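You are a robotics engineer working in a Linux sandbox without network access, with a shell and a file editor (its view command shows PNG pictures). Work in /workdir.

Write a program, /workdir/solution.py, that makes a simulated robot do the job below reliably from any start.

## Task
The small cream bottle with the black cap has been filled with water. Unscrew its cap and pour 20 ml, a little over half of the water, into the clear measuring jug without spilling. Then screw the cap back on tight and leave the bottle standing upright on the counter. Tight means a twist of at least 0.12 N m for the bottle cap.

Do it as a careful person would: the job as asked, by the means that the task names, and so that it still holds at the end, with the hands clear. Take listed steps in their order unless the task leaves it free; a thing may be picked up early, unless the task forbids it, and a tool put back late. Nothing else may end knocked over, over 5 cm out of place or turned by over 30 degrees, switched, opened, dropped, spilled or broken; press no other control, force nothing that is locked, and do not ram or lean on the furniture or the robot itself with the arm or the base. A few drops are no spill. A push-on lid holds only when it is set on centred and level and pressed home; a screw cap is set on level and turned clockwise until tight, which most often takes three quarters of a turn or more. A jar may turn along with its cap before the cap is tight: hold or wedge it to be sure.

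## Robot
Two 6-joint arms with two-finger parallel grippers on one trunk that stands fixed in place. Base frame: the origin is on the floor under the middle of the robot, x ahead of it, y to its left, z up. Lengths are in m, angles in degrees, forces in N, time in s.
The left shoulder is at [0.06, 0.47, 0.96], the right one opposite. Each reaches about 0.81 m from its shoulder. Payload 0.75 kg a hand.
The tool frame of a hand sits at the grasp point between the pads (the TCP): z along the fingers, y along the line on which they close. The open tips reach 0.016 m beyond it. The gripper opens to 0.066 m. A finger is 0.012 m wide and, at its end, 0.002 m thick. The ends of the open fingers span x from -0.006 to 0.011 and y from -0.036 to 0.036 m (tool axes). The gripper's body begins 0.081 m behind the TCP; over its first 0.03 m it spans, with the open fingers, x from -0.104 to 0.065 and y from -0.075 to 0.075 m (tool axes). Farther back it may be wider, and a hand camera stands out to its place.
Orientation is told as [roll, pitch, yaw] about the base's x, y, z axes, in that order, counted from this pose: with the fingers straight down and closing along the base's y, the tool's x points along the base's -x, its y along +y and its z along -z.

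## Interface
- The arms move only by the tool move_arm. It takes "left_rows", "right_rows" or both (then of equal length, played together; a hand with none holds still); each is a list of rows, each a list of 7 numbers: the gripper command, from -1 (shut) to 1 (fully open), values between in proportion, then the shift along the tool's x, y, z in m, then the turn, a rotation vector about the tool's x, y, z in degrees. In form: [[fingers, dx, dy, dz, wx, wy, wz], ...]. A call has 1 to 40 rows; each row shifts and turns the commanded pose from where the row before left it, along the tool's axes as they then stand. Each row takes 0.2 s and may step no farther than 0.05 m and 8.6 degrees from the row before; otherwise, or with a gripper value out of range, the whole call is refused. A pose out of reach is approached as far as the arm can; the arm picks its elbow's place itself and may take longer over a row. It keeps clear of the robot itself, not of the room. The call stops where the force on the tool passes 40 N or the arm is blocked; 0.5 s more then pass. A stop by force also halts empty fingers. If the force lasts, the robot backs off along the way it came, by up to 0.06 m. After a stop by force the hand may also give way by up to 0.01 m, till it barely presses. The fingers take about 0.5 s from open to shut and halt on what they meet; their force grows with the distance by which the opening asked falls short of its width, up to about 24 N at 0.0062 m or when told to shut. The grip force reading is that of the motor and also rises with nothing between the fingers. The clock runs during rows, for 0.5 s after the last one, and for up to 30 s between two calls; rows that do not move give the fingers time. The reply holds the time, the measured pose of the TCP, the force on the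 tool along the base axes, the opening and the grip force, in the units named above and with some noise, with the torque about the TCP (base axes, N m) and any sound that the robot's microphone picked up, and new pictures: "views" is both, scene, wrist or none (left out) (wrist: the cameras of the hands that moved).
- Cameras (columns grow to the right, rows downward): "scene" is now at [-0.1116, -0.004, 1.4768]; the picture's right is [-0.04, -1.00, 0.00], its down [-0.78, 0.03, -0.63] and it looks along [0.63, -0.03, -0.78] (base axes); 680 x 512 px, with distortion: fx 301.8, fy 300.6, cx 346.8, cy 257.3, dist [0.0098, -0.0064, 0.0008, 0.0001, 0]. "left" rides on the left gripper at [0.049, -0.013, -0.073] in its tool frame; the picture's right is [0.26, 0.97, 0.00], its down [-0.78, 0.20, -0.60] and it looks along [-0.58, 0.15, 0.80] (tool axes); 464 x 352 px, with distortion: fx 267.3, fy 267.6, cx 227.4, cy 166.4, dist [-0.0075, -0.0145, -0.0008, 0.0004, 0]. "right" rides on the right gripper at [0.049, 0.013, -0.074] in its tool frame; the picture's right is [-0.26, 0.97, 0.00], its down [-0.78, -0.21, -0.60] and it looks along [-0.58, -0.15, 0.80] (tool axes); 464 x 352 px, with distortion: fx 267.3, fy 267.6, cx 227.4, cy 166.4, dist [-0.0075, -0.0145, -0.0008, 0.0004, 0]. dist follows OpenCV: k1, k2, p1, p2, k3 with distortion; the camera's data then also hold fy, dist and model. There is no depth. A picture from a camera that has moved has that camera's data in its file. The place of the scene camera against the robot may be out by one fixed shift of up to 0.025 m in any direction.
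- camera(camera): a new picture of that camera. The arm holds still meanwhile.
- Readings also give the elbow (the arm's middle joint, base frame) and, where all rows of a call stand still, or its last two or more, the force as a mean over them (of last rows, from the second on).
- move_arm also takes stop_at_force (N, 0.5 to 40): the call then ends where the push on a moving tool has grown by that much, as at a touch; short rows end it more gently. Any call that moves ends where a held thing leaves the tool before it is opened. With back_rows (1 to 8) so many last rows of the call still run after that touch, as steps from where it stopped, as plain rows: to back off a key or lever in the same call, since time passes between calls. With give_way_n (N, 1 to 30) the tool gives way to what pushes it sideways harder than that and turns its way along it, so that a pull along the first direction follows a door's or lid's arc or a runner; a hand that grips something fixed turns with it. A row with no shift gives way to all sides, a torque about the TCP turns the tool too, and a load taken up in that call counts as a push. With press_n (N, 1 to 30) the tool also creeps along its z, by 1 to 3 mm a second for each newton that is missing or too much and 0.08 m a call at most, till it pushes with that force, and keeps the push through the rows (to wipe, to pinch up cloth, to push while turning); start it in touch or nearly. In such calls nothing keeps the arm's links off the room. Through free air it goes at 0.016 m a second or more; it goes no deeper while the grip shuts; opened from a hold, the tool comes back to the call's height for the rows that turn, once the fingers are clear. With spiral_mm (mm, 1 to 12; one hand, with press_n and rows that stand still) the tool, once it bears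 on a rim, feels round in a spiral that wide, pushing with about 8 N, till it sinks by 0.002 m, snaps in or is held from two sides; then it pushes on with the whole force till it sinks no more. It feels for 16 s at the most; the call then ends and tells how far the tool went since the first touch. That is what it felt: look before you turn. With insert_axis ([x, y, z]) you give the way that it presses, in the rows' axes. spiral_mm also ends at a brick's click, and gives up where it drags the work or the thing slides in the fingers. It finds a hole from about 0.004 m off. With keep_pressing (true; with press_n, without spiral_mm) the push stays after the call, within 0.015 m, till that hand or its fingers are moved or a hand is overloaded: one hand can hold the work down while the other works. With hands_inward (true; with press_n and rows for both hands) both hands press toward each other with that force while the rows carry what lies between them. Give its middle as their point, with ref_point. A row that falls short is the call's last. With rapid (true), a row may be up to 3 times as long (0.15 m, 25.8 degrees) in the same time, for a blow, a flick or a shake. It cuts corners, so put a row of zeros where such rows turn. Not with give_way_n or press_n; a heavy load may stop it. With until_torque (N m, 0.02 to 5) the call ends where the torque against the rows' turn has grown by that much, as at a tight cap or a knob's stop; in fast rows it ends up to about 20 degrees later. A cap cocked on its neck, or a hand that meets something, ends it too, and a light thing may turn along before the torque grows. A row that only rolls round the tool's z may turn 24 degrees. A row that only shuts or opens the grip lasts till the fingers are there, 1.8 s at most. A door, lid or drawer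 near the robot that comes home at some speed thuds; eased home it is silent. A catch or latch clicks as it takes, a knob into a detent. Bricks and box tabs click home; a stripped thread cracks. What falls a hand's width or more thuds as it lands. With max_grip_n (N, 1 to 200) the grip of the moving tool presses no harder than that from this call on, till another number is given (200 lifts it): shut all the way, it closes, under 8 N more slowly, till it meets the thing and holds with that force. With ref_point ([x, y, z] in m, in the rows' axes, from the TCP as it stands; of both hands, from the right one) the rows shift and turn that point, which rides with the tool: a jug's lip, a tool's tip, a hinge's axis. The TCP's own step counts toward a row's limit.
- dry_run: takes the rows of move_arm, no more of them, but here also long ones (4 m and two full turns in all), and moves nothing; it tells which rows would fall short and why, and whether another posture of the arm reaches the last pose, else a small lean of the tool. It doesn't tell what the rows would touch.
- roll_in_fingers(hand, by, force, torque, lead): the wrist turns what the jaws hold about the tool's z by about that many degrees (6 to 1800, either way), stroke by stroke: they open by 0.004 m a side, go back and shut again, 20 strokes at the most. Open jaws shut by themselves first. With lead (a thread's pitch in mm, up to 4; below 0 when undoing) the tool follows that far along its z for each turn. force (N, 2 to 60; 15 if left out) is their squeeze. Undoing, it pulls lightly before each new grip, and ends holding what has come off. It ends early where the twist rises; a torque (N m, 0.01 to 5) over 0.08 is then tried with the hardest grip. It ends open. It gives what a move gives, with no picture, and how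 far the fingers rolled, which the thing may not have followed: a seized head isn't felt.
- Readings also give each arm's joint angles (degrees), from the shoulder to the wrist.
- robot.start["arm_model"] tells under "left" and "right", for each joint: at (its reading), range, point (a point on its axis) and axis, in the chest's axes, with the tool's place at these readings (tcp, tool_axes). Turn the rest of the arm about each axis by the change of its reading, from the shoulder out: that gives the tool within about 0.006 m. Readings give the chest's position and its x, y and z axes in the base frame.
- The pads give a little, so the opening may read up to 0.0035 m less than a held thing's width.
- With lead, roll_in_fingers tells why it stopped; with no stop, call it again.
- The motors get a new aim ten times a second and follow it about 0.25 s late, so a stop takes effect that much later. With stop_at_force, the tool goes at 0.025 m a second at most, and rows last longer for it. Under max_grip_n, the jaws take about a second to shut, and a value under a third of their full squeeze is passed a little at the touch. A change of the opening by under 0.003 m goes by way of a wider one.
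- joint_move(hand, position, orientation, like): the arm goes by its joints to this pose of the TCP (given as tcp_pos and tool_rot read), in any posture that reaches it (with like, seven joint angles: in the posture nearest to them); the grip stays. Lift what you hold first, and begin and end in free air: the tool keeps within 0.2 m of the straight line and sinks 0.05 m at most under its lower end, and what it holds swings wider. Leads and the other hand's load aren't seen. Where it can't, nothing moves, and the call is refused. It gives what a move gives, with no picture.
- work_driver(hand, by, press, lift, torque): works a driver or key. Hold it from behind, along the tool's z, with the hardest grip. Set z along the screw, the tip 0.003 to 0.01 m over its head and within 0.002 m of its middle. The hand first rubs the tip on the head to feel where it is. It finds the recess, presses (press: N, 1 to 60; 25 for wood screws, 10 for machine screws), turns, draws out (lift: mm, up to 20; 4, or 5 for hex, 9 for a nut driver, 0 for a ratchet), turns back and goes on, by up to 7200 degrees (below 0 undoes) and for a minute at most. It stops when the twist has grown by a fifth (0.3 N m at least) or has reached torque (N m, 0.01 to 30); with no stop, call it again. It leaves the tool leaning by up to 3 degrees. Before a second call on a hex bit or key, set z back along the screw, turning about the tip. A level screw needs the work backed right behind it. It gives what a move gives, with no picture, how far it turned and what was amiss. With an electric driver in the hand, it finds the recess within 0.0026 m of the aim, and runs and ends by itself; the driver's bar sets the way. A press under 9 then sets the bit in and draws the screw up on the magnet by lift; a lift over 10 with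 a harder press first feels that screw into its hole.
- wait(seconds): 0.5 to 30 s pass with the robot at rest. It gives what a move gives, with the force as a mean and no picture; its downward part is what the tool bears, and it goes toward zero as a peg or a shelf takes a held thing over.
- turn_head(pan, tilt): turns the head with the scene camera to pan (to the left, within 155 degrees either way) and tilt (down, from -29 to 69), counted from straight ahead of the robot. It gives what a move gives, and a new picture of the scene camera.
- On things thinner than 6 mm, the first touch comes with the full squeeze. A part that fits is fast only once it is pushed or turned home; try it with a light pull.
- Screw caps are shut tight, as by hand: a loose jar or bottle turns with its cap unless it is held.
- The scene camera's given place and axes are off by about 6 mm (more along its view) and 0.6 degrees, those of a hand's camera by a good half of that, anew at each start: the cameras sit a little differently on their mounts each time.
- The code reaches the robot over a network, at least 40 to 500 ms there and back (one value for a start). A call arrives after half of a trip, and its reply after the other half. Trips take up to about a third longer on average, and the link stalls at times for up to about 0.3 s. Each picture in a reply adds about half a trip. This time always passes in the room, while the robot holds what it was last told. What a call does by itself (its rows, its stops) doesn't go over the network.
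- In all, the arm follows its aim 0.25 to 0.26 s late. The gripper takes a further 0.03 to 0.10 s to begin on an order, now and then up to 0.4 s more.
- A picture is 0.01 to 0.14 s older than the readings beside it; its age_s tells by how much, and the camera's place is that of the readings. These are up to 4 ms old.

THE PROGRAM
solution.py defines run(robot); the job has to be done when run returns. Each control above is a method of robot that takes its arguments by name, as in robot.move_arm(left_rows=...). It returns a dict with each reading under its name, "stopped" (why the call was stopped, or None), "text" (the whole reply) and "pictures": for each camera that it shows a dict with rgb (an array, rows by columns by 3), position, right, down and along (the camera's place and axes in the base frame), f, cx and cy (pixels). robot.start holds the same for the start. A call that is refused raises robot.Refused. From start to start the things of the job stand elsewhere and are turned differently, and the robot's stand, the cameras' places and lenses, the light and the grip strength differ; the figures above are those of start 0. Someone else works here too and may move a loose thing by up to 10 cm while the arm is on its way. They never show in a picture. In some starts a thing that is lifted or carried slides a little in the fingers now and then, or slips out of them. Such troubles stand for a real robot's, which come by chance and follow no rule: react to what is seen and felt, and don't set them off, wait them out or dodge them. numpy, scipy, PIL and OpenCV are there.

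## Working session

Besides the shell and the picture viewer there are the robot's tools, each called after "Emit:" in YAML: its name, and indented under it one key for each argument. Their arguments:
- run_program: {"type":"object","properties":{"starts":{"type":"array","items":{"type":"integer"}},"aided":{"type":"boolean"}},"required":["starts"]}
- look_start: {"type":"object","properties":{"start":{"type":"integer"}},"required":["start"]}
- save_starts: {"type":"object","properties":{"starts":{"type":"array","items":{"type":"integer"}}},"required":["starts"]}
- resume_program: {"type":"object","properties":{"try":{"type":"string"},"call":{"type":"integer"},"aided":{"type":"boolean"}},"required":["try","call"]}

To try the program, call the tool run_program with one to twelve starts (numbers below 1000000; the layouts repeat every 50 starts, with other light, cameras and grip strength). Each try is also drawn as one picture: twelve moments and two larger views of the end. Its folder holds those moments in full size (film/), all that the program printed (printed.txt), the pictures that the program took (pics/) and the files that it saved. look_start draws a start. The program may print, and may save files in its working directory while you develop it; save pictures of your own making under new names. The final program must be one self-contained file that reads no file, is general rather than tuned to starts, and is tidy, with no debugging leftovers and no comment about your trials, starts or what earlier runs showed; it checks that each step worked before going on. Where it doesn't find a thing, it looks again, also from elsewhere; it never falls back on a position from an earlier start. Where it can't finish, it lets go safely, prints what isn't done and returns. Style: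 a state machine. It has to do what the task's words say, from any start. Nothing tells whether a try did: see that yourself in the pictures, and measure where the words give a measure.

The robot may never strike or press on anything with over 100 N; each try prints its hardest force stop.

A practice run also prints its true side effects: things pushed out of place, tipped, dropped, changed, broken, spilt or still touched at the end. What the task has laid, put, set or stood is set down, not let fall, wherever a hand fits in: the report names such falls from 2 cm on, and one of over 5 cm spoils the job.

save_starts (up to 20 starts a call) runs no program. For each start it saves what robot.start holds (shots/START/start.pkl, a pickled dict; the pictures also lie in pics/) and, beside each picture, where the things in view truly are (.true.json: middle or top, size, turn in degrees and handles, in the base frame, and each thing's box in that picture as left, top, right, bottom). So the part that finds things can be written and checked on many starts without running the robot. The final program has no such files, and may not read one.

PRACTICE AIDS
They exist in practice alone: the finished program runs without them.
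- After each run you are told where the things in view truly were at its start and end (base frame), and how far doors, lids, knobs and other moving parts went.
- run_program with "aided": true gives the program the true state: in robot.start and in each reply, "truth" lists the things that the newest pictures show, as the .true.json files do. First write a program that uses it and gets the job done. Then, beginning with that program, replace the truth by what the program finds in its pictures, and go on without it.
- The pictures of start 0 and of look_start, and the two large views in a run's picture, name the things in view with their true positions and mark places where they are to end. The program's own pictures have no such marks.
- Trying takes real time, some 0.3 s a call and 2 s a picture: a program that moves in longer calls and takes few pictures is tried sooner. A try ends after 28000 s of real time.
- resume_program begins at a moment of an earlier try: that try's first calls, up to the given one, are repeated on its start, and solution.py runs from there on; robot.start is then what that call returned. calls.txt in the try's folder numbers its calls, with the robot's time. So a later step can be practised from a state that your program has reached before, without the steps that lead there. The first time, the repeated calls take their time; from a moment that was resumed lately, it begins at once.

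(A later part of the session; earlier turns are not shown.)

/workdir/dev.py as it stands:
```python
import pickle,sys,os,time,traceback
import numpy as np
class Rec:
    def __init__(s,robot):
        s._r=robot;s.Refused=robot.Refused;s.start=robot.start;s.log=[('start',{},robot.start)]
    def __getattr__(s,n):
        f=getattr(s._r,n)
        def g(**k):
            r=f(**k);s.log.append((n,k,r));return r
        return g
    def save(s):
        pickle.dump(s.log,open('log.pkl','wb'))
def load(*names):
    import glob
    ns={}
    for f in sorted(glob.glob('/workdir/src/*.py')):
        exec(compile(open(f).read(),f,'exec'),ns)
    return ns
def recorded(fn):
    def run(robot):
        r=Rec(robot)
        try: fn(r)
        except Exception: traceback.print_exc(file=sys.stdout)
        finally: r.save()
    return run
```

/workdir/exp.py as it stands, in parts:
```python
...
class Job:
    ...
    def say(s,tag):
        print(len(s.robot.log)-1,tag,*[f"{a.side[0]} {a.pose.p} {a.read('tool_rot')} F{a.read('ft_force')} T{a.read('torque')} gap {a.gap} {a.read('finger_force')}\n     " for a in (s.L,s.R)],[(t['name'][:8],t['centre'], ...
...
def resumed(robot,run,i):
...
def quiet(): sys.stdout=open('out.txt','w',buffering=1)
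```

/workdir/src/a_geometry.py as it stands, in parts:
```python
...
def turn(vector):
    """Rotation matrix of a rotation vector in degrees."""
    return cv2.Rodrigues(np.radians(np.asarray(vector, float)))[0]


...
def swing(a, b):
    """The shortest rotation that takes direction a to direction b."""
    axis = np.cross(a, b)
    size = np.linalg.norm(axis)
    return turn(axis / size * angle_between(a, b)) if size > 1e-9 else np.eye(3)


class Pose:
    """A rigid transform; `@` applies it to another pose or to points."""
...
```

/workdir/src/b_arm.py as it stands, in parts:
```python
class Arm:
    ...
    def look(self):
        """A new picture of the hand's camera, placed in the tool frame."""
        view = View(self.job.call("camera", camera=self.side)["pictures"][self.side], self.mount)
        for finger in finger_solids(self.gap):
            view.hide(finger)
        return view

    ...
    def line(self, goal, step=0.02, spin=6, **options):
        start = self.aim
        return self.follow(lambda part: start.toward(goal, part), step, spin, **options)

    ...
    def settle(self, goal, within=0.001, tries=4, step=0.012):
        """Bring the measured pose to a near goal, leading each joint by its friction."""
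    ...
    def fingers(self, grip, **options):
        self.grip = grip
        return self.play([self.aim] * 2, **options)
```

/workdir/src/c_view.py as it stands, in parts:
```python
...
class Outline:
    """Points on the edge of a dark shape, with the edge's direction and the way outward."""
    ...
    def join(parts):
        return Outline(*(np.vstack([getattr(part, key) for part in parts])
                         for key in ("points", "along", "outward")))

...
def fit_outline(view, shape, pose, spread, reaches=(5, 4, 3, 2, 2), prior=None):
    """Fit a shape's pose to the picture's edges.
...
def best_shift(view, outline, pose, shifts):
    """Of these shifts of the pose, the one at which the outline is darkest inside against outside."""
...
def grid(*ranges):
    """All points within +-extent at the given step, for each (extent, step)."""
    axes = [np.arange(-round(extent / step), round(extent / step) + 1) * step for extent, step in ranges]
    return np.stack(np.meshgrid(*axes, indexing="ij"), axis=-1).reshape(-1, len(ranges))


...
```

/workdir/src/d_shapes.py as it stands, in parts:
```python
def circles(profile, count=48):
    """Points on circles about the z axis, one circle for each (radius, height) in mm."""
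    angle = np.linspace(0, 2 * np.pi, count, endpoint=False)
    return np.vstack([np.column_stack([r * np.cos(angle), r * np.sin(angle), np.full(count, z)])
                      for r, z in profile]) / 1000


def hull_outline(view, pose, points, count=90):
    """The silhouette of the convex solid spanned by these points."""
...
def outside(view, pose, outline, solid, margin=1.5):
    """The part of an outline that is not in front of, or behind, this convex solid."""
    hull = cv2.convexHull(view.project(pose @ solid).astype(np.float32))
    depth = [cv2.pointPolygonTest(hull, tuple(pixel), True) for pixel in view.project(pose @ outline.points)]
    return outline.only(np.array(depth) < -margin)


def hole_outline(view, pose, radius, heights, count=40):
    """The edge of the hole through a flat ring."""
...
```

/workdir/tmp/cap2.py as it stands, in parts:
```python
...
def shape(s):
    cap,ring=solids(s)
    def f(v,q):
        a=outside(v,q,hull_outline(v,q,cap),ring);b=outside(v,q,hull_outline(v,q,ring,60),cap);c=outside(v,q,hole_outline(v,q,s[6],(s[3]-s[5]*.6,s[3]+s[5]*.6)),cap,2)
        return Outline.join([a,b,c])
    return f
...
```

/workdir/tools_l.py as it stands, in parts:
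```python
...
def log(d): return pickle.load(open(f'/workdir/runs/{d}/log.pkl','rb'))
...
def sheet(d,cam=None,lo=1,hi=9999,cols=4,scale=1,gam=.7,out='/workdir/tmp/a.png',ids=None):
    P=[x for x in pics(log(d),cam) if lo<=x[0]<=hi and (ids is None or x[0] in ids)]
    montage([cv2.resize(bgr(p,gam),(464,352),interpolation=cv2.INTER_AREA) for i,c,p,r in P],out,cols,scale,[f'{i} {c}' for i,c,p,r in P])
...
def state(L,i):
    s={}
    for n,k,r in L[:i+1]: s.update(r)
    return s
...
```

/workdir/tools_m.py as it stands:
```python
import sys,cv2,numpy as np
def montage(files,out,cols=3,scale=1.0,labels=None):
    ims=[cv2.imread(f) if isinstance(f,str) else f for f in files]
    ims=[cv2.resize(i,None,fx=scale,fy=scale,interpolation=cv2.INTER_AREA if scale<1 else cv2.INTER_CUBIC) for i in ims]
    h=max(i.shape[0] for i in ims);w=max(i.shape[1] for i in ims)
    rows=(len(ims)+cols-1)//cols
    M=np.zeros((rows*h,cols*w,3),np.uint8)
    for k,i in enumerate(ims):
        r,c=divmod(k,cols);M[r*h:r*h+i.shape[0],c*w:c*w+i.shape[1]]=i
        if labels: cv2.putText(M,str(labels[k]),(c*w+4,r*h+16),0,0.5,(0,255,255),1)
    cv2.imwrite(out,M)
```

```bash
cd /workdir; cat > tmp/s.py <<'E'
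import sys;sys.path.insert(0,'/workdir')
from tools_l import *
sheet('007_start2',ids=[22,23,38,48,53,54,56,57,59,61,69,70],cols=4,scale=1)
E
python tmp/s.py; cat runs/007_start2/out.txt | cut -c1-260 | head -60
```

```text
ring [0.2761 0.1761 1.0726] [-0.0429  0.0242  0.041 ]
54 around l [0.3003 0.1698 1.0876] [  0.3   0.3 -51.8] F[-0.8  0.2  0.4] T[ 0.09  0.04 -0.03] gap 0.0223 28.2
      r [0.274  0.1777 1.0363] [-75.9 -89.1 147.8] F[ 0.7  0.1 -8. ] T[ 0.05  0.05 -0.03] gap 0.0661 0.2
      [('shower g', [0.303, 0.166, 1.034], 3, -157.0, {}), ('measurin', [0.398, -0.151, 0.872], 0, 75.0, {}), ('bottle c', [0.302, 0.165, 1.075], 3, -157.0, {})]
57 both l [0.2982 0.1684 1.0877] [  0.    0.4 -51.9] F[-4.5  1.4 -0.3] T[-0.09 -0.07  0.03] gap 0.0223 28.3
      r [0.2795 0.1759 1.0381] [-94.2 -89.6 165.6] F[ 1.9  2.7 -3.2] T[ 0.4  -0.03 -0.06] gap 0.0271 28.1
      [('shower g', [0.3, 0.167, 1.035], 5, -156.0, {}), ('measurin', [0.398, -0.151, 0.872], 0, 75.0, {}), ('bottle c', [0.3, 0.164, 1.075], 5, -156.0, {})]
59 released l [0.2996 0.1696 1.0878] [  0.5   0.3 -51.7] F[-2.   1.3 -0.1] T[-0.14  0.02 -0.07] gap 0.0435 0.0
      r [0.2744 0.1775 1.0389] [-97.7 -89.3 169.6] F[ 2.4  4.5 -0.2] T[-0.03  0.14 -0.03] gap 0.0271 27.8
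      [('shower g', [0.295, 0.169, 1.035], 5, -155.0, {}), ('measurin', [0.398, -0.151, 0.872], 0, 75.0, {}), ('bottle c', [0.295, 0.165, 1.076], 5, -155.0, {})]
62 regrip l [0.3005 0.1697 1.0876] [  -0.4    0.3 -171.1] F[ 0.9 -2.   2.9] T[ 0.13 -0.03  0.04] gap 0.0204 27.8
      r [0.274  0.1775 1.0428] [-125.5  -89.2 -162.6] F[ 2.7  4.8 -5.9] T[ 0.23 -0.02 -0.11] gap 0.0271 28.2
      [('shower g', [0.294, 0.168, 1.039], 8, -156.0, {}), ('measurin', [0.398, -0.151, 0.872], 0, 75.0, {}), ('bottle c', [0.294, 0.163, 1.079], 8, -156.0, {})]
63 turn l [0.3024 0.1735 1.088 ] [  -0.5    1.2 -126.7] F[-0.8  5.2  0.7] T[ 0.21 -0.2  -0.09] gap 0.0203 28.4
      r [0.2788 0.1757 1.0422] [-116.7  -89.3 -171.8] F[ 2.5  2.  -5.6] T[ 0.11 -0.1   0.06] gap 0.0271 28.2
      [('shower g', [0.299, 0.166, 1.038], 7, -155.0, {}), ('measurin', [0.398, -0.151, 0.872], 0, 75.0, {}), ('bottle c', [0.299, 0.161, 1.079], 7, -111.0, {})]
28.2
right_joint angles: [71.2, 33.4, 0.0, 83.6, -0.7, -27.3, -0.1]
right_elbow: [0.1294, -0.2679, 1.1762]
left joints allow a turn about the tool's z of: [100.0, -250.0]
chest position: [0.0001, -0.0, 0.96]
chest axes: [[1.0, 0.0, 0.0], [0.0, 1.0, 0.0], [0.0, 0.0, 1.0]]
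head pan, tilt: [10.0, 45.1]
64 turn l [0.3013 0.1733 1.0883] [  0.3   1.1 -81.7] F[-3.   7.5 -0.3] T[ 0.04 -0.32 -0.09] gap 0.0196 28.0
      r [0.2837 0.174  1.042 ] [150.1 -89.7 -79.1] F[ 3.8  0.4 -6. ] T[0.18 0.1  0.09] gap 0.0271 28.2
      [('shower g', [0.304, 0.164, 1.038], 8, -156.0, {}), ('measurin', [0.398, -0.151, 0.872], 0, 75.0, {}), ('bottle c', [0.305, 0.159, 1.08], 8, -64.0, {})]

65 turn l [0.298  0.1702 1.0884] [  0.5   0.6 -37.4] F[-2.1  0.   5. ] T[ 0.55 -0.09 -0.08] gap 0.0193 27.8
      r [0.2852 0.1732 1.0422] [116.4 -89.3 -45.6] F[ 5.2  0.1 -5.8] T[0.04 0.19 0.12] gap 0.0271 28.1
      [('shower g', [0.306, 0.164, 1.039], 7, -156.0, {}), ('measurin', [0.398, -0.151, 0.872], 0, 75.0, {}), ('bottle c', [0.307, 0.158, 1.081], 7, -20.0, {})]

66 turn l [0.2963 0.1683 1.0889] [0.5 0.2 7.6] F[-0.4 -3.7  7.7] T[ 0.45  0.26 -0.08] gap 0.0193 27.4
      r [0.2847 0.1735 1.0421] [164.8 -89.8 -94. ] F[ 3.7  1.3 -5.6] T[0.16 0.15 0.  ] gap 0.0268 28.2
      [('shower g', [0.305, 0.164, 1.039], 4, -158.0, {}), ('measurin', [0.398, -0.151, 0.872], 0, 75.0, {}), ('bottle c', [0.308, 0.163, 1.082], 4, 25.0, {})]

67 turn l [0.2958 0.1668 1.0891] [ 0.3  0.  52.6] F[-2.  -2.1  4.5] T[ 0.08  0.18 -0.06] gap 0.0195 28.1
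      r [0.2815 0.1745 1.042 ] [-96.  -88.5 167.3] F[ 2.8 -2.1 -4.9] T[ 0.04 -0.18  0.04] gap 0.0266 28.2
      [('shower g', [0.302, 0.165, 1.039], 4, -159.0, {}), ('measurin', [0.398, -0.151, 0.872], 0, 75.0, {}), ('bottle c', [0.304, 0.168, 1.082], 4, 69.0, {})]

68 turn l [0.2968 0.1673 1.0895] [ 0.2 -0.2 98. ] F[-1.4 -2.4  3.5] T[ 0.23  0.36 -0.07] gap 0.0197 28.2
      r [0.2751 0.1766 1.0418] [-96.9 -88.9 168.8] F[ 0.5  1.1 -5.6] T[ 0.01 -0.19  0.06] gap 0.0266 27.6
      [('shower g', [0.295, 0.168, 1.039], 5, -158.0, {}), ('measurin', [0.398, -0.151, 0.872], 0, 75.0, {}), ('bottle c', [0.298, 0.171, 1.083], 4, 113.0, {})]

71 lift l [0.2965 0.1688 1.0978] [ 0.1 -0.2 98.1] F[-11.1  10.4 -10.4] T[-0.4  -0.14 -0.04] gap 0.0197 27.8
      r [0.2745 0.1769 1.0426] [-105.8  -89.   177.7] F[ 1.   0.  -4.7] T[-0.52  0.08  0.06] gap 0.0266 28.2
      [('shower g', [0.295, 0.168, 1.039], 5, -158.0, {}), ('measurin', [0.398, -0.151, 0.872], 0, 75.0, {}), ('bottle c', [0.298, 0.172, 1.091], 4, 113.0, {})]
```

View /workdir/tmp/a.png

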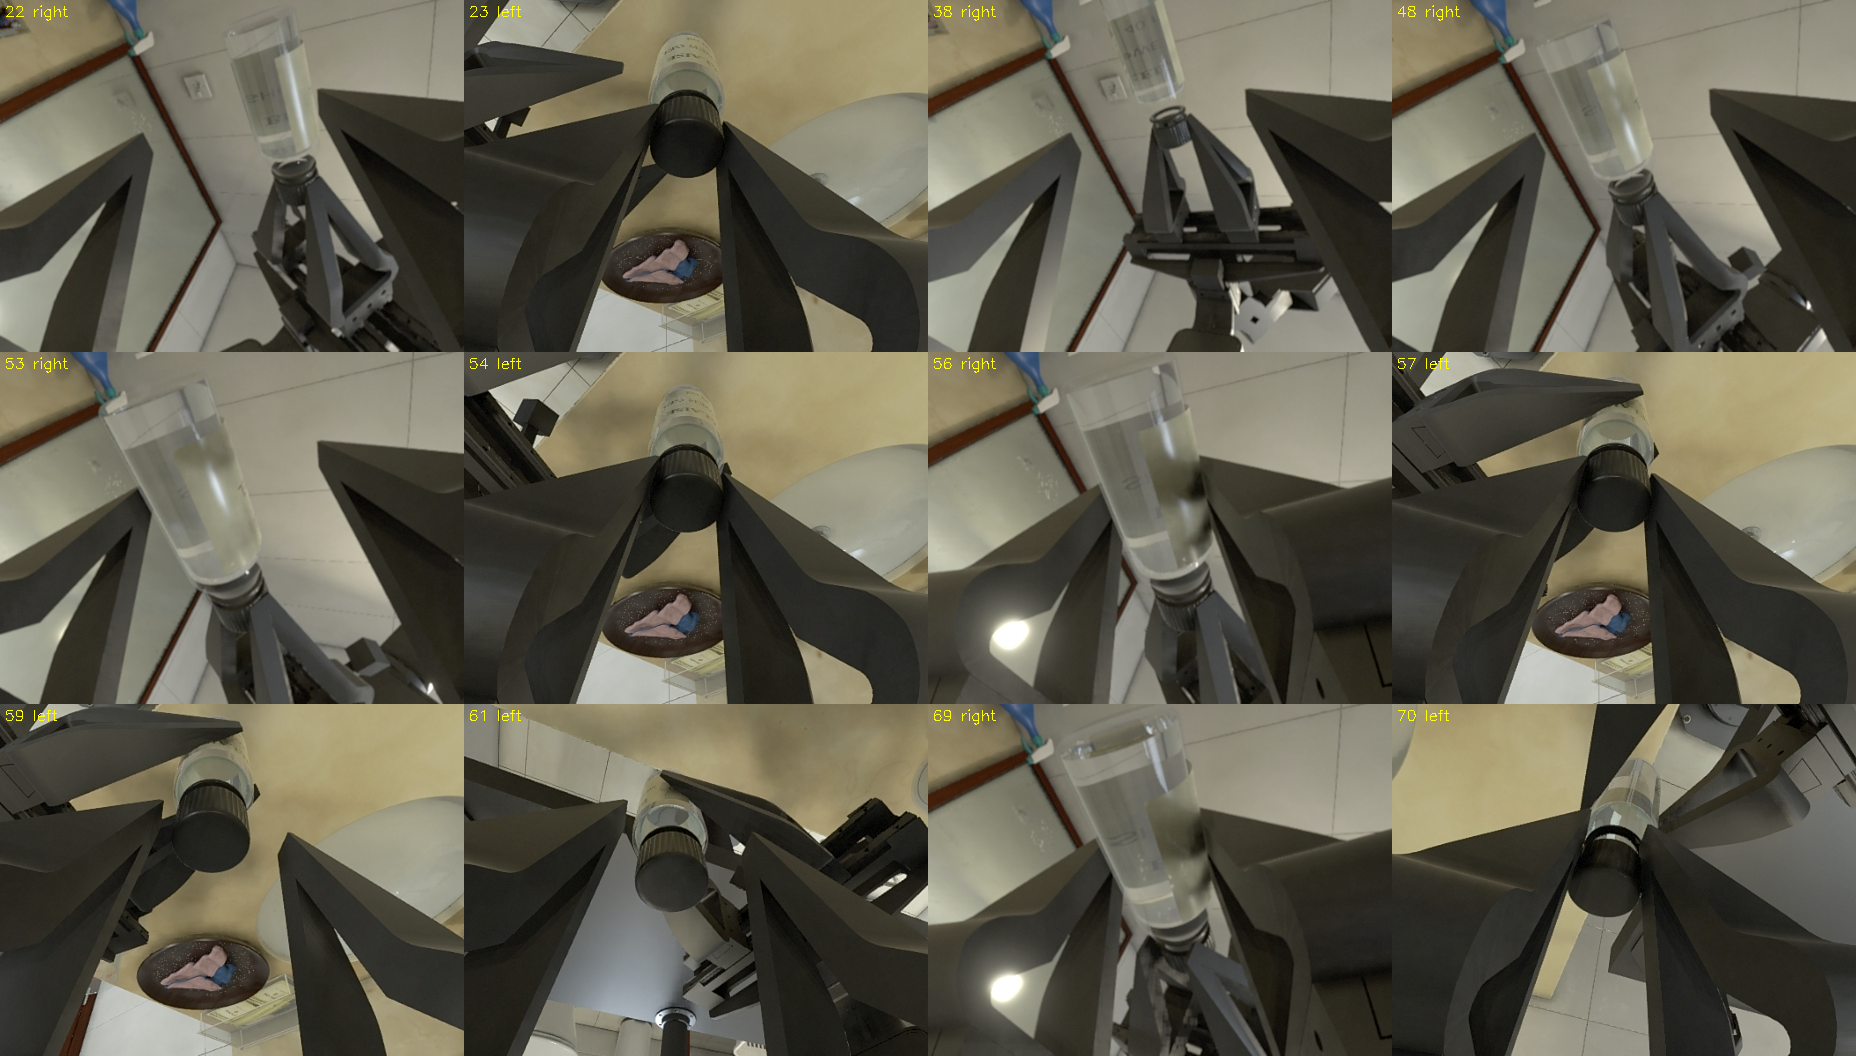

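```bash
cd /workdir; cat > tmp/s.py <<'E'
import sys;sys.path.insert(0,'/workdir')
from tools_l import *
Lg=log('008_start2')
for i in range(68,84):
    n,k,r=Lg[i];st=state(Lg,i)
    print(i,n,r.get('time'),r.get('stopped'),st['left_tcp_pos'],st['left_finger_gap'],st['right_tcp_pos'],[(t['name'][:6],t['centre'],t['tilt'],t['yaw']) for t in r.get('truth',[]) if 'bottle' in t['name']],[l for l in r['text'].split('\n') if not l.startswith(('left','right','chest','head','time'))])
sheet('008_start2',ids=[69,70,72,73,75,76,78,79],cols=4,scale=1)
E
python tmp/s.py
```

```text
68 move_arm 129.2 None [0.2968, 0.1673, 1.0895] 0.0197 [0.2751, 0.1766, 1.0418] [('shower', [0.295, 0.168, 1.039], 5, -158.0), ('bottle', [0.298, 0.171, 1.083], 4, 113.0)] []
69 camera None None [0.2968, 0.1673, 1.0895] 0.0197 [0.2751, 0.1766, 1.0418] [('shower', [0.295, 0.168, 1.039], 5, -158.0), ('bottle', [0.298, 0.171, 1.083], 4, 113.0)] ['taken']
70 camera None None [0.2968, 0.1673, 1.0895] 0.0197 [0.2751, 0.1766, 1.0418] [('shower', [0.295, 0.168, 1.039], 5, -158.0), ('bottle', [0.298, 0.171, 1.083], 4, 113.0)] ['taken']
71 move_arm 131.7 None [0.2965, 0.1688, 1.0978] 0.0197 [0.2745, 0.1769, 1.0426] [('shower', [0.295, 0.168, 1.039], 5, -158.0), ('bottle', [0.298, 0.172, 1.091], 4, 113.0)] []
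72 camera None None [0.2965, 0.1688, 1.0978] 0.0197 [0.2745, 0.1769, 1.0426] [('shower', [0.295, 0.168, 1.04], 5, -158.0), ('bottle', [0.298, 0.172, 1.091], 4, 113.0)] ['taken']
73 camera None None [0.2965, 0.1688, 1.0978] 0.0197 [0.2745, 0.1769, 1.0426] [('shower', [0.295, 0.168, 1.04], 5, -158.0), ('bottle', [0.298, 0.172, 1.091], 4, 113.0)] ['taken']
74 move_arm 132.0 None [0.2953, 0.1661, 1.1118] 0.0192 [0.2744, 0.1764, 1.063] [('shower', [0.295, 0.167, 1.061], 4, -152.0), ('bottle', [0.296, 0.169, 1.105], 4, 112.0)] []
75 camera None None [0.2953, 0.1661, 1.1118] 0.0192 [0.2744, 0.1764, 1.063] [('shower', [0.295, 0.167, 1.061], 4, -152.0), ('bottle', [0.296, 0.169, 1.105], 4, 112.0)] ['taken']
76 camera None None [0.2953, 0.1661, 1.1118] 0.0192 [0.2744, 0.1764, 1.063] [('shower', [0.295, 0.167, 1.061], 4, -152.0), ('bottle', [0.296, 0.169, 1.105], 4, 112.0)] ['taken']
77 move_arm 139.9 None [0.2972, 0.1694, 1.1228] 0.0187 [0.2837, 0.1717, 1.0749] [('shower', [0.304, 0.161, 1.073], 8, -150.0), ('bottle', [0.305, 0.155, 1.115], 8, -36.0)] []
78 camera None None [0.2972, 0.1694, 1.1228] 0.0187 [0.2837, 0.1717, 1.0749] [('shower', [0.304, 0.161, 1.073], 8, -150.0), ('bottle', [0.305, 0.155, 1.115], 8, -36.0)] ['taken']
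79 camera None None [0.2972, 0.1694, 1.1228] 0.0187 [0.2837, 0.1717, 1.0749] [('shower', [0.304, 0.161, 1.073], 8, -150.0), ('bottle', [0.305, 0.155, 1.115], 8, -36.0)] ['taken']
80 move_arm 142.7 stopped in row 5 (left hand): the held thing left the tool; the commanded pose is now the measured one [0.3076, 0.2367, 1.1389] 0.0 [0.2734, 0.1757, 1.0709] [('shower', [0.294, 0.165, 1.071], 19, -152.0), ('bottle', [0.301, 0.177, 1.111], 19, -58.0)] ['stopped in row 5 (left hand): the held thing left the tool; the commanded pose is now the measured one']
81 camera None None [0.3076, 0.2367, 1.1389] 0.0 [0.2734, 0.1757, 1.0709] [('shower', [0.294, 0.165, 1.071], 19, -152.0), ('bottle', [0.301, 0.176, 1.111], 19, -58.0)] ['taken']
82 move_arm 149.5 None [0.3082, 0.2336, 1.1399] 0.0 [0.4326, -0.2014, 1.0326] [('shower', [0.443, -0.218, 1.034], 22, 171.0), ('bottle', [0.458, -0.212, 1.073], 22, -94.0)] []
83 camera None None [0.3082, 0.2336, 1.1399] 0.0 [0.4326, -0.2014, 1.0326] [('shower', [0.443, -0.218, 1.034], 22, 171.0), ('bottle', [0.458, -0.212, 1.073], 22, -94.0)] ['taken']
```

View /workdir/tmp/a.png

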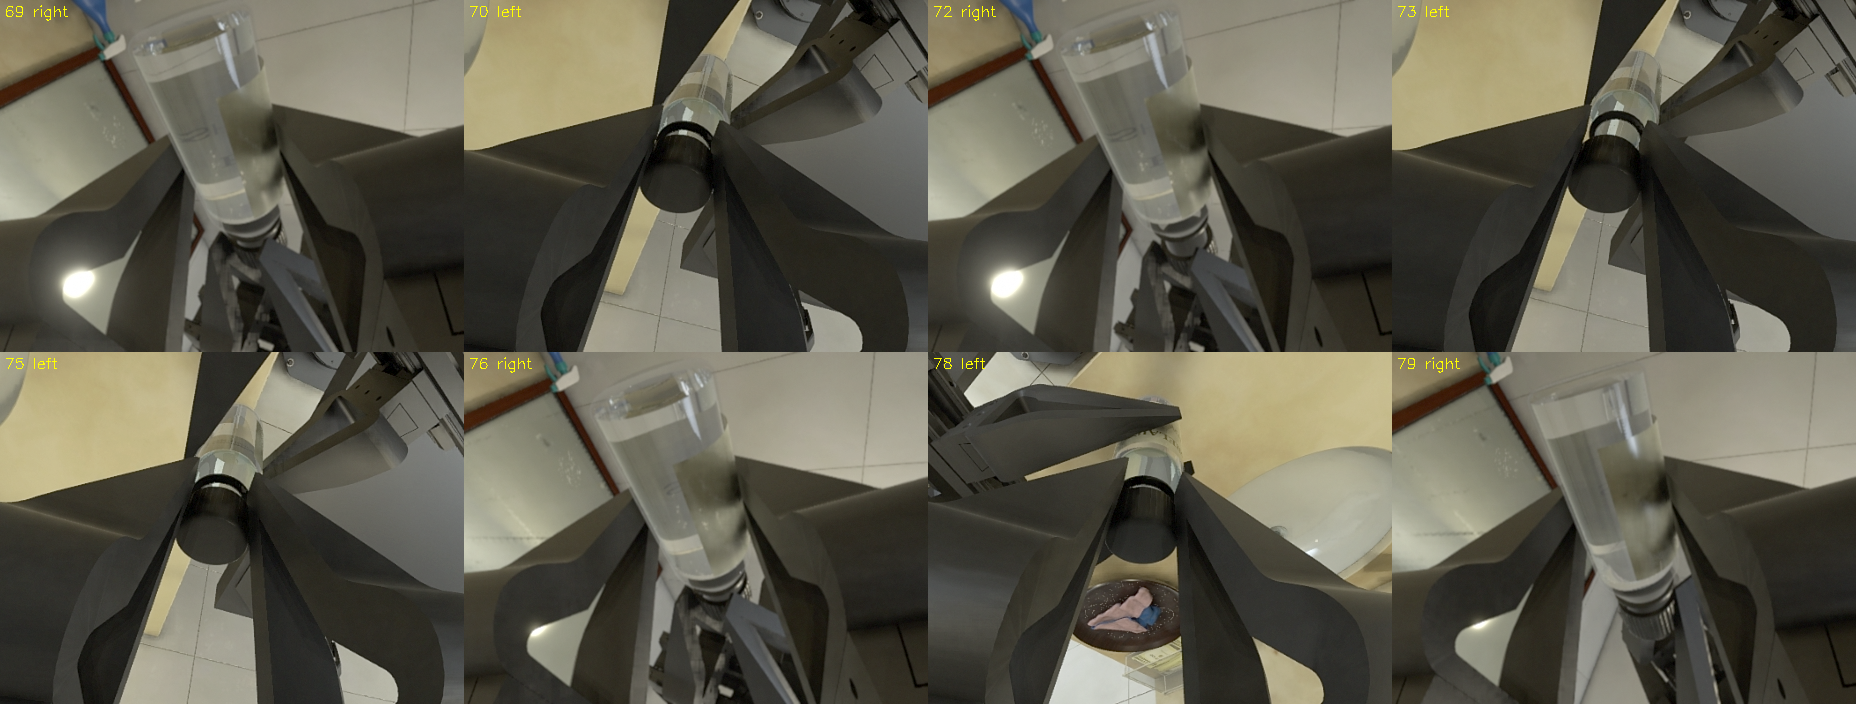

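```bash
cd /workdir; sed -n '66,80p' runs/008_start2/calls.txt; head -c 1500 runs/008_start2/printed.txt; cat runs/008_start2/out.txt | head -20 | cut -c1-250
```

```text
66 120.8 s move_arm
67 123.9 s move_arm
68 127.1 s move_arm
69 127.5 s camera
70 127.7 s camera
71 129.3 s move_arm
72 129.6 s camera
73 130.2 s camera
74 132.0 s move_arm
75 132.4 s camera
76 132.9 s camera
77 139.9 s move_arm
78 140.2 s camera
79 140.8 s camera
80 142.7 s move_arm
move_arm STOP stopped in row 5 (left hand): the held thing left the tool; the commanded pose is now the measured one
86 tilt 70 l [0.3085 0.2331 1.1401] [  0.    0.8 -43.8] F[-4.   2.6 -2.1] T[0.09 0.04 0.04] gap 0.0 22.2
      r [ 0.4312 -0.2024  1.0354] [-89.7 -21.1 126.1] F[ 1.9  3.  -7.1] T[ 0.29 -0.28 -0.07] gap 0.0263 28.2
      [('shower g', [0.439, -0.214, 1.034], 67, 178.0, {}), ('measurin', [0.398, -0.151, 0.872], 0, 75.0, {}), ('bottle c', [0.431, -0.176, 1.05], 67, -134.0, {})]
89 waited l [0.3086 0.2328 1.14  ] [  0.    0.8 -43.8] F[-2.   0.9 -0.3] T[0.1  0.02 0.04] gap 0.0 21.7
      r [ 0.4314 -0.2027  1.0358] [-89.8 -21.1 126.1] F[ 1.7  3.  -5.5] T[ 0.21 -0.18 -0.12] gap 0.0263 28.2
      [('shower g', [0.439, -0.214, 1.034], 67, 178.0, {}), ('measurin', [0.398, -0.151, 0.872], 0, 75.0, {}), ('bottle c', [0.431, -0.176, 1.051], 67, -134.0, {})]
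['time: 158.9']
['time: 164.7']
94 tilt 76 l [0.3086 0.2322 1.1396] [  0.    0.8 -43.9] F[-1.3  0.4 -0.3] T[0.03 0.04 0.06] gap 0.0 21.8
      r [ 0.4311 -0.2036  1.0364] [-89.8 -14.7 126. ] F[ 3.7  0.5 -3.2] T[-0.06  0.03  0.08] gap 0.0263 28.1
      [('shower g', [0.438, -0.215, 1.034], 73, -179.0, {}), ('measurin', [0.398, -0.151, 0.872], 0, 75.0, {}), ('bottle c', [0.43, -0.176, 1.047], 73, -142.0, {})]
97 waited l [0.3087 0.2321 1.1395] [ -0.1   0.9 -43.9] F[-0.5  0.9 -0.1] T[ 0.03 -0.03  0.02] gap 0.0 21.5
      r [ 0.4309 -0.2035  1.0368] [-89.9 -14.7 126. ] F[ 4.   0.6 -4.3] T[-0.04  0.    0.08] gap 0.0263 27.8
      [('shower g', [0.438, -0.215, 1.034], 73, -179.0, {}), ('measurin', [0.398, -0.151, 0.872], 0, 75.0, {}), ('bottle c', [0.43, -0.175, 1.047], 73, -143.0, {})]
['time: 179.2']
['time: 185.0']
102 tilt 80 l [0.3088 0.2319 1.1392] [ -0.1   0.9 -43.9] F[-1.9  1.7 -0.1] T[0.03 0.   0.02] gap 0.0 22.4
      r [ 0.4309 -0.2036  1.0373] [-89.8 -10.9 126. ] F[ 0.8  1.1 -1.8] T[-0.16  0.33 -0.02] gap 0.0263 28.4
      [('shower g', [0.438, -0.215, 1.035], 76, -177.0, {}), ('measurin', [0.398, -0.151, 0.872], 0, 75.0, {}), ('bottle c', [0.429, -0.175, 1.044], 76, -148.0, {})]
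```

```bash
cd /workdir; cat >> src/d_shapes.py <<'E'


# The cap, and the dark ring on the bottle's neck, from the middle of the shut cap's top.
CAP = circles([(10.9, 0), (11.7, -0.5), (12, -1.6), (12, -14.75), (11.7, -15.15)])
RING = circles([(11.6, -20.6), (12, -19.9), (12, -19.35), (11.6, -18.65)])


def cap_outline(view, pose):
    return hull_outline(view, pose, CAP)


def ring_outline(view, pose):
    return Outline.join([hull_outline(view, pose, RING, 60), hole_outline(view, pose, 8.7, (-20.2, -19.0))])


def shut_outline(view, pose):
    """The cap on its bottle, with the ring under it."""
    return Outline.join([outside(view, pose, cap_outline(view, pose), RING),
                         outside(view, pose, ring_outline(view, pose), CAP)])
E
cat >> exp.py <<'E'
def see(A,guess,wide=.012,shape=shut_outline,tilt=6):
    v=A.look();pose=A.pose.inv@guess
    pose,sc=best_shift(v,shape(v,pose),pose,grid((wide,.001),(wide,.001),(wide*.7,.003))@v.pose.R.T)
    pose,sh=fit_outline(v,shape,pose,[.01]*3+[tilt,tilt,.01],(5,4,3,3,2,2));print(len(A.job.robot.log)-1,'seen in tool',pose.p*1000,pose.axis,round(sc,2),round(sh,2))
    return A.pose@pose
def words(r): return [l for l in r['text'].split('\n') if not l.startswith(('left_','right_','chest','head'))]
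E
cat > solution.py <<'E'
import sys;sys.path.insert(0,'/workdir')
from exp import *
@dev.recorded
def run(robot):
    quiet()
    j=resumed(robot,'007_start2',59);L,R=j.L,j.R
    L.grip=.3;L.fingers(.6)
    cap=Pose(L.pose.p)
    for k in range(3):
        cap=see(L,cap)
        g=Pose(cap.p+.002*cap.axis,swing(L.pose.axis,-cap.axis)@L.pose.R)
        L.settle(g,within=.0006)
    cap=see(L,cap);j.say('centred')
    L.line(L.aim@Pose(R=turn(165*Z)),spin=8);see(L,cap);j.say('rolled')
    L.fingers(-1);j.say('regrip');see(L,cap)
    for k in range(6):
        r=L.line(L.aim@Pose([0,0,-.0007 if k<5 else -.006],turn(-55*Z)),spin=8);j.say('turn');print(words(r))
    L.look();R.look()
    L.line(L.aim@Pose([0,0,-.015]));j.say('lift');L.look();R.look()
    L.line(L.aim@Pose([0,0,-.015]));j.say('lift');L.look();R.look()
E
```

```text
(no output)
```

Emit:
resume_program:
  try: "007_start2"
  call: 59
  aided: true

```text
start 2: the program ran to its end; ended at 151 s after 32 calls; force stops 0; side effects: gel is still touched; gel/cap is still touched; picture: runs/009_start2/film.png
truly, at the start (base frame, m): shower gel bottle middle [0.311, 0.356, 0.845], turned -132.0 degrees; measuring jug middle [0.398, -0.151, 0.872], turned 75.0 degrees; bottle cap middle [0.311, 0.356, 0.886], turned -132.0 degrees
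truly, at the end (base frame, m): shower gel bottle middle [0.293, 0.168, 1.047], turned -156.0 degrees; measuring jug middle [0.398, -0.151, 0.872], turned 75.0 degrees; bottle cap middle [0.296, 0.162, 1.125], turned 175.0 degrees
```

```bash
cd /workdir; cat runs/009_start2/out.txt | cut -c1-250; cat > tmp/s.py <<'E'
import sys;sys.path.insert(0,'/workdir')
from tools_l import *
sheet('009_start2',lo=60,cols=4,scale=1)
E
python tmp/s.py
```

```text
61 seen in tool [ 5.155  -4.7843  0.2106] [-0.0959  0.0461 -0.9943] 0.36 0.83
63 seen in tool [0.1866 0.125  0.6498] [-0.0201 -0.0018 -0.9998] 0.4 0.84
68 seen in tool [ 0.5734 -1.7807 -2.953 ] [ 0.0087 -0.001  -1.    ] 0.41 0.87
73 seen in tool [ 2.8208 -0.2921  0.3102] [-0.0173 -0.001  -0.9999] 0.39 0.86
73 centred l [0.295  0.1683 1.0946] [ -1.8   6.2 -51.7] F[ -9.9  13.5 -10.8] T[-0.11 -0.19 -0.01] gap 0.0525 0.0
      r [0.2732 0.178  1.0449] [-142.4  -89.1 -145.5] F[ 1.8  6.3 -4. ] T[-0.08  0.01 -0.02] gap 0.027 27.6
      [('shower g', [0.294, 0.169, 1.043], 6, -155.0, {}), ('measurin', [0.398, -0.151, 0.872], 0, 75.0, {}), ('bottle c', [0.294, 0.165, 1.083], 6, -155.0, {})]
75 seen in tool [-5.6565 -1.3424 -0.6035] [-0.0359  0.0227 -0.9991] 0.37 0.75
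75 rolled l [0.2948 0.1665 1.0947] [  0.1  -6.4 143.7] F[-3.8  5.6 -3.6] T[-0.23 -0.25  0.04] gap 0.0525 0.0
      r [0.273  0.1777 1.0463] [-147.6  -89.  -140.3] F[ 0.9  6.8 -2.8] T[-0.03  0.05 -0.04] gap 0.027 28.1
      [('shower g', [0.294, 0.169, 1.044], 6, -155.0, {}), ('measurin', [0.398, -0.151, 0.872], 0, 75.0, {}), ('bottle c', [0.294, 0.165, 1.085], 6, -155.0, {})]
76 regrip l [0.2955 0.1664 1.095 ] [  0.1  -6.3 143.8] F[ 2.2 -1.6  6.6] T[0.4  0.18 0.09] gap 0.0213 27.7
      r [0.2728 0.1776 1.0466] [-148.6  -89.  -139.3] F[ 1.6  4.7 -4.2] T[ 0.19 -0.06 -0.07] gap 0.027 27.7
      [('shower g', [0.293, 0.169, 1.044], 7, -155.0, {}), ('measurin', [0.398, -0.151, 0.872], 0, 75.0, {}), ('bottle c', [0.293, 0.164, 1.085], 7, -155.0, {})]
77 seen in tool [-5.1681  0.4201 -0.8301] [-0.0031  0.0318 -0.9995] 0.32 0.98
78 turn l [0.298  0.1693 1.095 ] [  -5.4   -3.3 -161.4] F[2.5 1.1 3.8] T[ 0.29 -0.28 -0.11] gap 0.0213 28.4
      r [0.274  0.177  1.0462] [-179.4  -89.2 -108.6] F[ 1.4  1.9 -4.2] T[0.18 0.03 0.06] gap 0.027 28.6
      [('shower g', [0.295, 0.168, 1.043], 8, -156.0, {}), ('measurin', [0.398, -0.151, 0.872], 0, 75.0, {}), ('bottle c', [0.295, 0.162, 1.085], 8, -101.0, {})]
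['time: 129.9', "left joints allow a turn about the tool's z of: [60.0, -280.0]"]
79 turn l [0.2974 0.1702 1.0957] [  -6.     2.6 -106.8] F[-2.7  7.4  0.3] T[ 0.12 -0.33 -0.05] gap 0.0213 27.9
      r [0.2764 0.1762 1.0458] [150.  -89.1 -78.2] F[ 1.1  0.6 -3.7] T[0.08 0.16 0.1 ] gap 0.027 28.0
      [('shower g', [0.297, 0.167, 1.043], 9, -156.0, {}), ('measurin', [0.398, -0.151, 0.872], 0, 75.0, {}), ('bottle c', [0.297, 0.16, 1.085], 9, -45.0, {})]
['time: 132.9', "left joints allow a turn about the tool's z of: [120.0, -230.0]"]
80 turn l [0.2959 0.1686 1.0964] [ -1.5   6.4 -51.9] F[-9.  12.8 -3.4] T[ 0.01 -0.4  -0.14] gap 0.0213 28.1
      r [0.2783 0.1755 1.0461] [128.  -88.8 -56.4] F[ 2.  0. -4.] T[-0.11  0.3   0.15] gap 0.0271 28.0
      [('shower g', [0.299, 0.166, 1.044], 9, -156.0, {}), ('measurin', [0.398, -0.151, 0.872], 0, 75.0, {}), ('bottle c', [0.3, 0.159, 1.086], 9, 10.0, {})]
['time: 136.0', "left joints allow a turn about the tool's z of: [170.0, -170.0]"]
81 turn l [0.2936 0.1664 1.0972] [4.1 5.1 3. ] F[-8.   8.8 -5.5] T[ 0.09 -0.35 -0.04] gap 0.0213 28.2
      r [0.2779 0.1756 1.0462] [145.8 -89.1 -74.2] F[ 2.1  1.1 -4.1] T[-0.06  0.3   0.05] gap 0.0271 27.8
      [('shower g', [0.298, 0.166, 1.044], 7, -156.0, {}), ('measurin', [0.398, -0.151, 0.872], 0, 75.0, {}), ('bottle c', [0.3, 0.161, 1.087], 7, 64.0, {})]
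['time: 139.1', "left joints allow a turn about the tool's z of: [230.0, -120.0]"]
82 turn l [0.2929 0.1648 1.0986] [ 6.4 -0.1 57.6] F[-9.1  8.2 -8.2] T[-0.18 -0.25  0.  ] gap 0.0213 28.6
      r [0.2746 0.1767 1.0469] [-175.1  -89.2 -113. ] F[ 1.   2.6 -3.4] T[-0.22  0.19 -0.04] gap 0.0266 27.3
      [('shower g', [0.295, 0.167, 1.045], 6, -156.0, {}), ('measurin', [0.398, -0.151, 0.872], 0, 75.0, {}), ('bottle c', [0.297, 0.163, 1.089], 6, 119.0, {})]
['time: 142.1', "left joints allow a turn about the tool's z of: [280.0, -60.0]"]
83 turn l [0.2946 0.1656 1.1047] [  3.4  -5.2 112.7] F[ -9.9  12.4 -10.4] T[-0.43 -0.14 -0.05] gap 0.0213 27.8
      r [0.2725 0.1775 1.048 ] [-156.2  -89.  -131.7] F[ 1.2  2.6 -2.4] T[-0.18  0.13 -0.04] gap 0.0266 27.6
      [('shower g', [0.293, 0.168, 1.046], 6, -156.0, {}), ('measurin', [0.398, -0.151, 0.872], 0, 75.0, {}), ('bottle c', [0.294, 0.164, 1.095], 4, 175.0, {})]
['time: 145.2', "left joints allow a turn about the tool's z of: [340.0, -10.0]"]
86 lift l [0.296  0.1649 1.1198] [  3.3  -5.3 112.7] F[-10.4  14.3 -12. ] T[-0.36 -0.13 -0.05] gap 0.0213 28.3
      r [0.2723 0.1776 1.0485] [-157.3  -88.9 -130.5] F[ 0.   3.3 -2.4] T[-0.19  0.13 -0.04] gap 0.0266 27.5
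      [('shower g', [0.293, 0.168, 1.046], 6, -156.0, {}), ('measurin', [0.398, -0.151, 0.872], 0, 75.0, {}), ('bottle c', [0.295, 0.163, 1.11], 4, 175.0, {})]
89 lift l [0.2968 0.164  1.1345] [  3.3  -5.3 112.6] F[-12.6  14.  -14.5] T[-0.37 -0.16 -0.04] gap 0.0213 28.3
      r [0.2725 0.1774 1.0491] [-158.7  -88.9 -129.2] F[ 0.7  1.1 -2.1] T[-0.05  0.04 -0.01] gap 0.0266 27.6
      [('shower g', [0.293, 0.168, 1.047], 6, -156.0, {}), ('measurin', [0.398, -0.151, 0.872], 0, 75.0, {}), ('bottle c', [0.296, 0.162, 1.125], 4, 175.0, {})]
```

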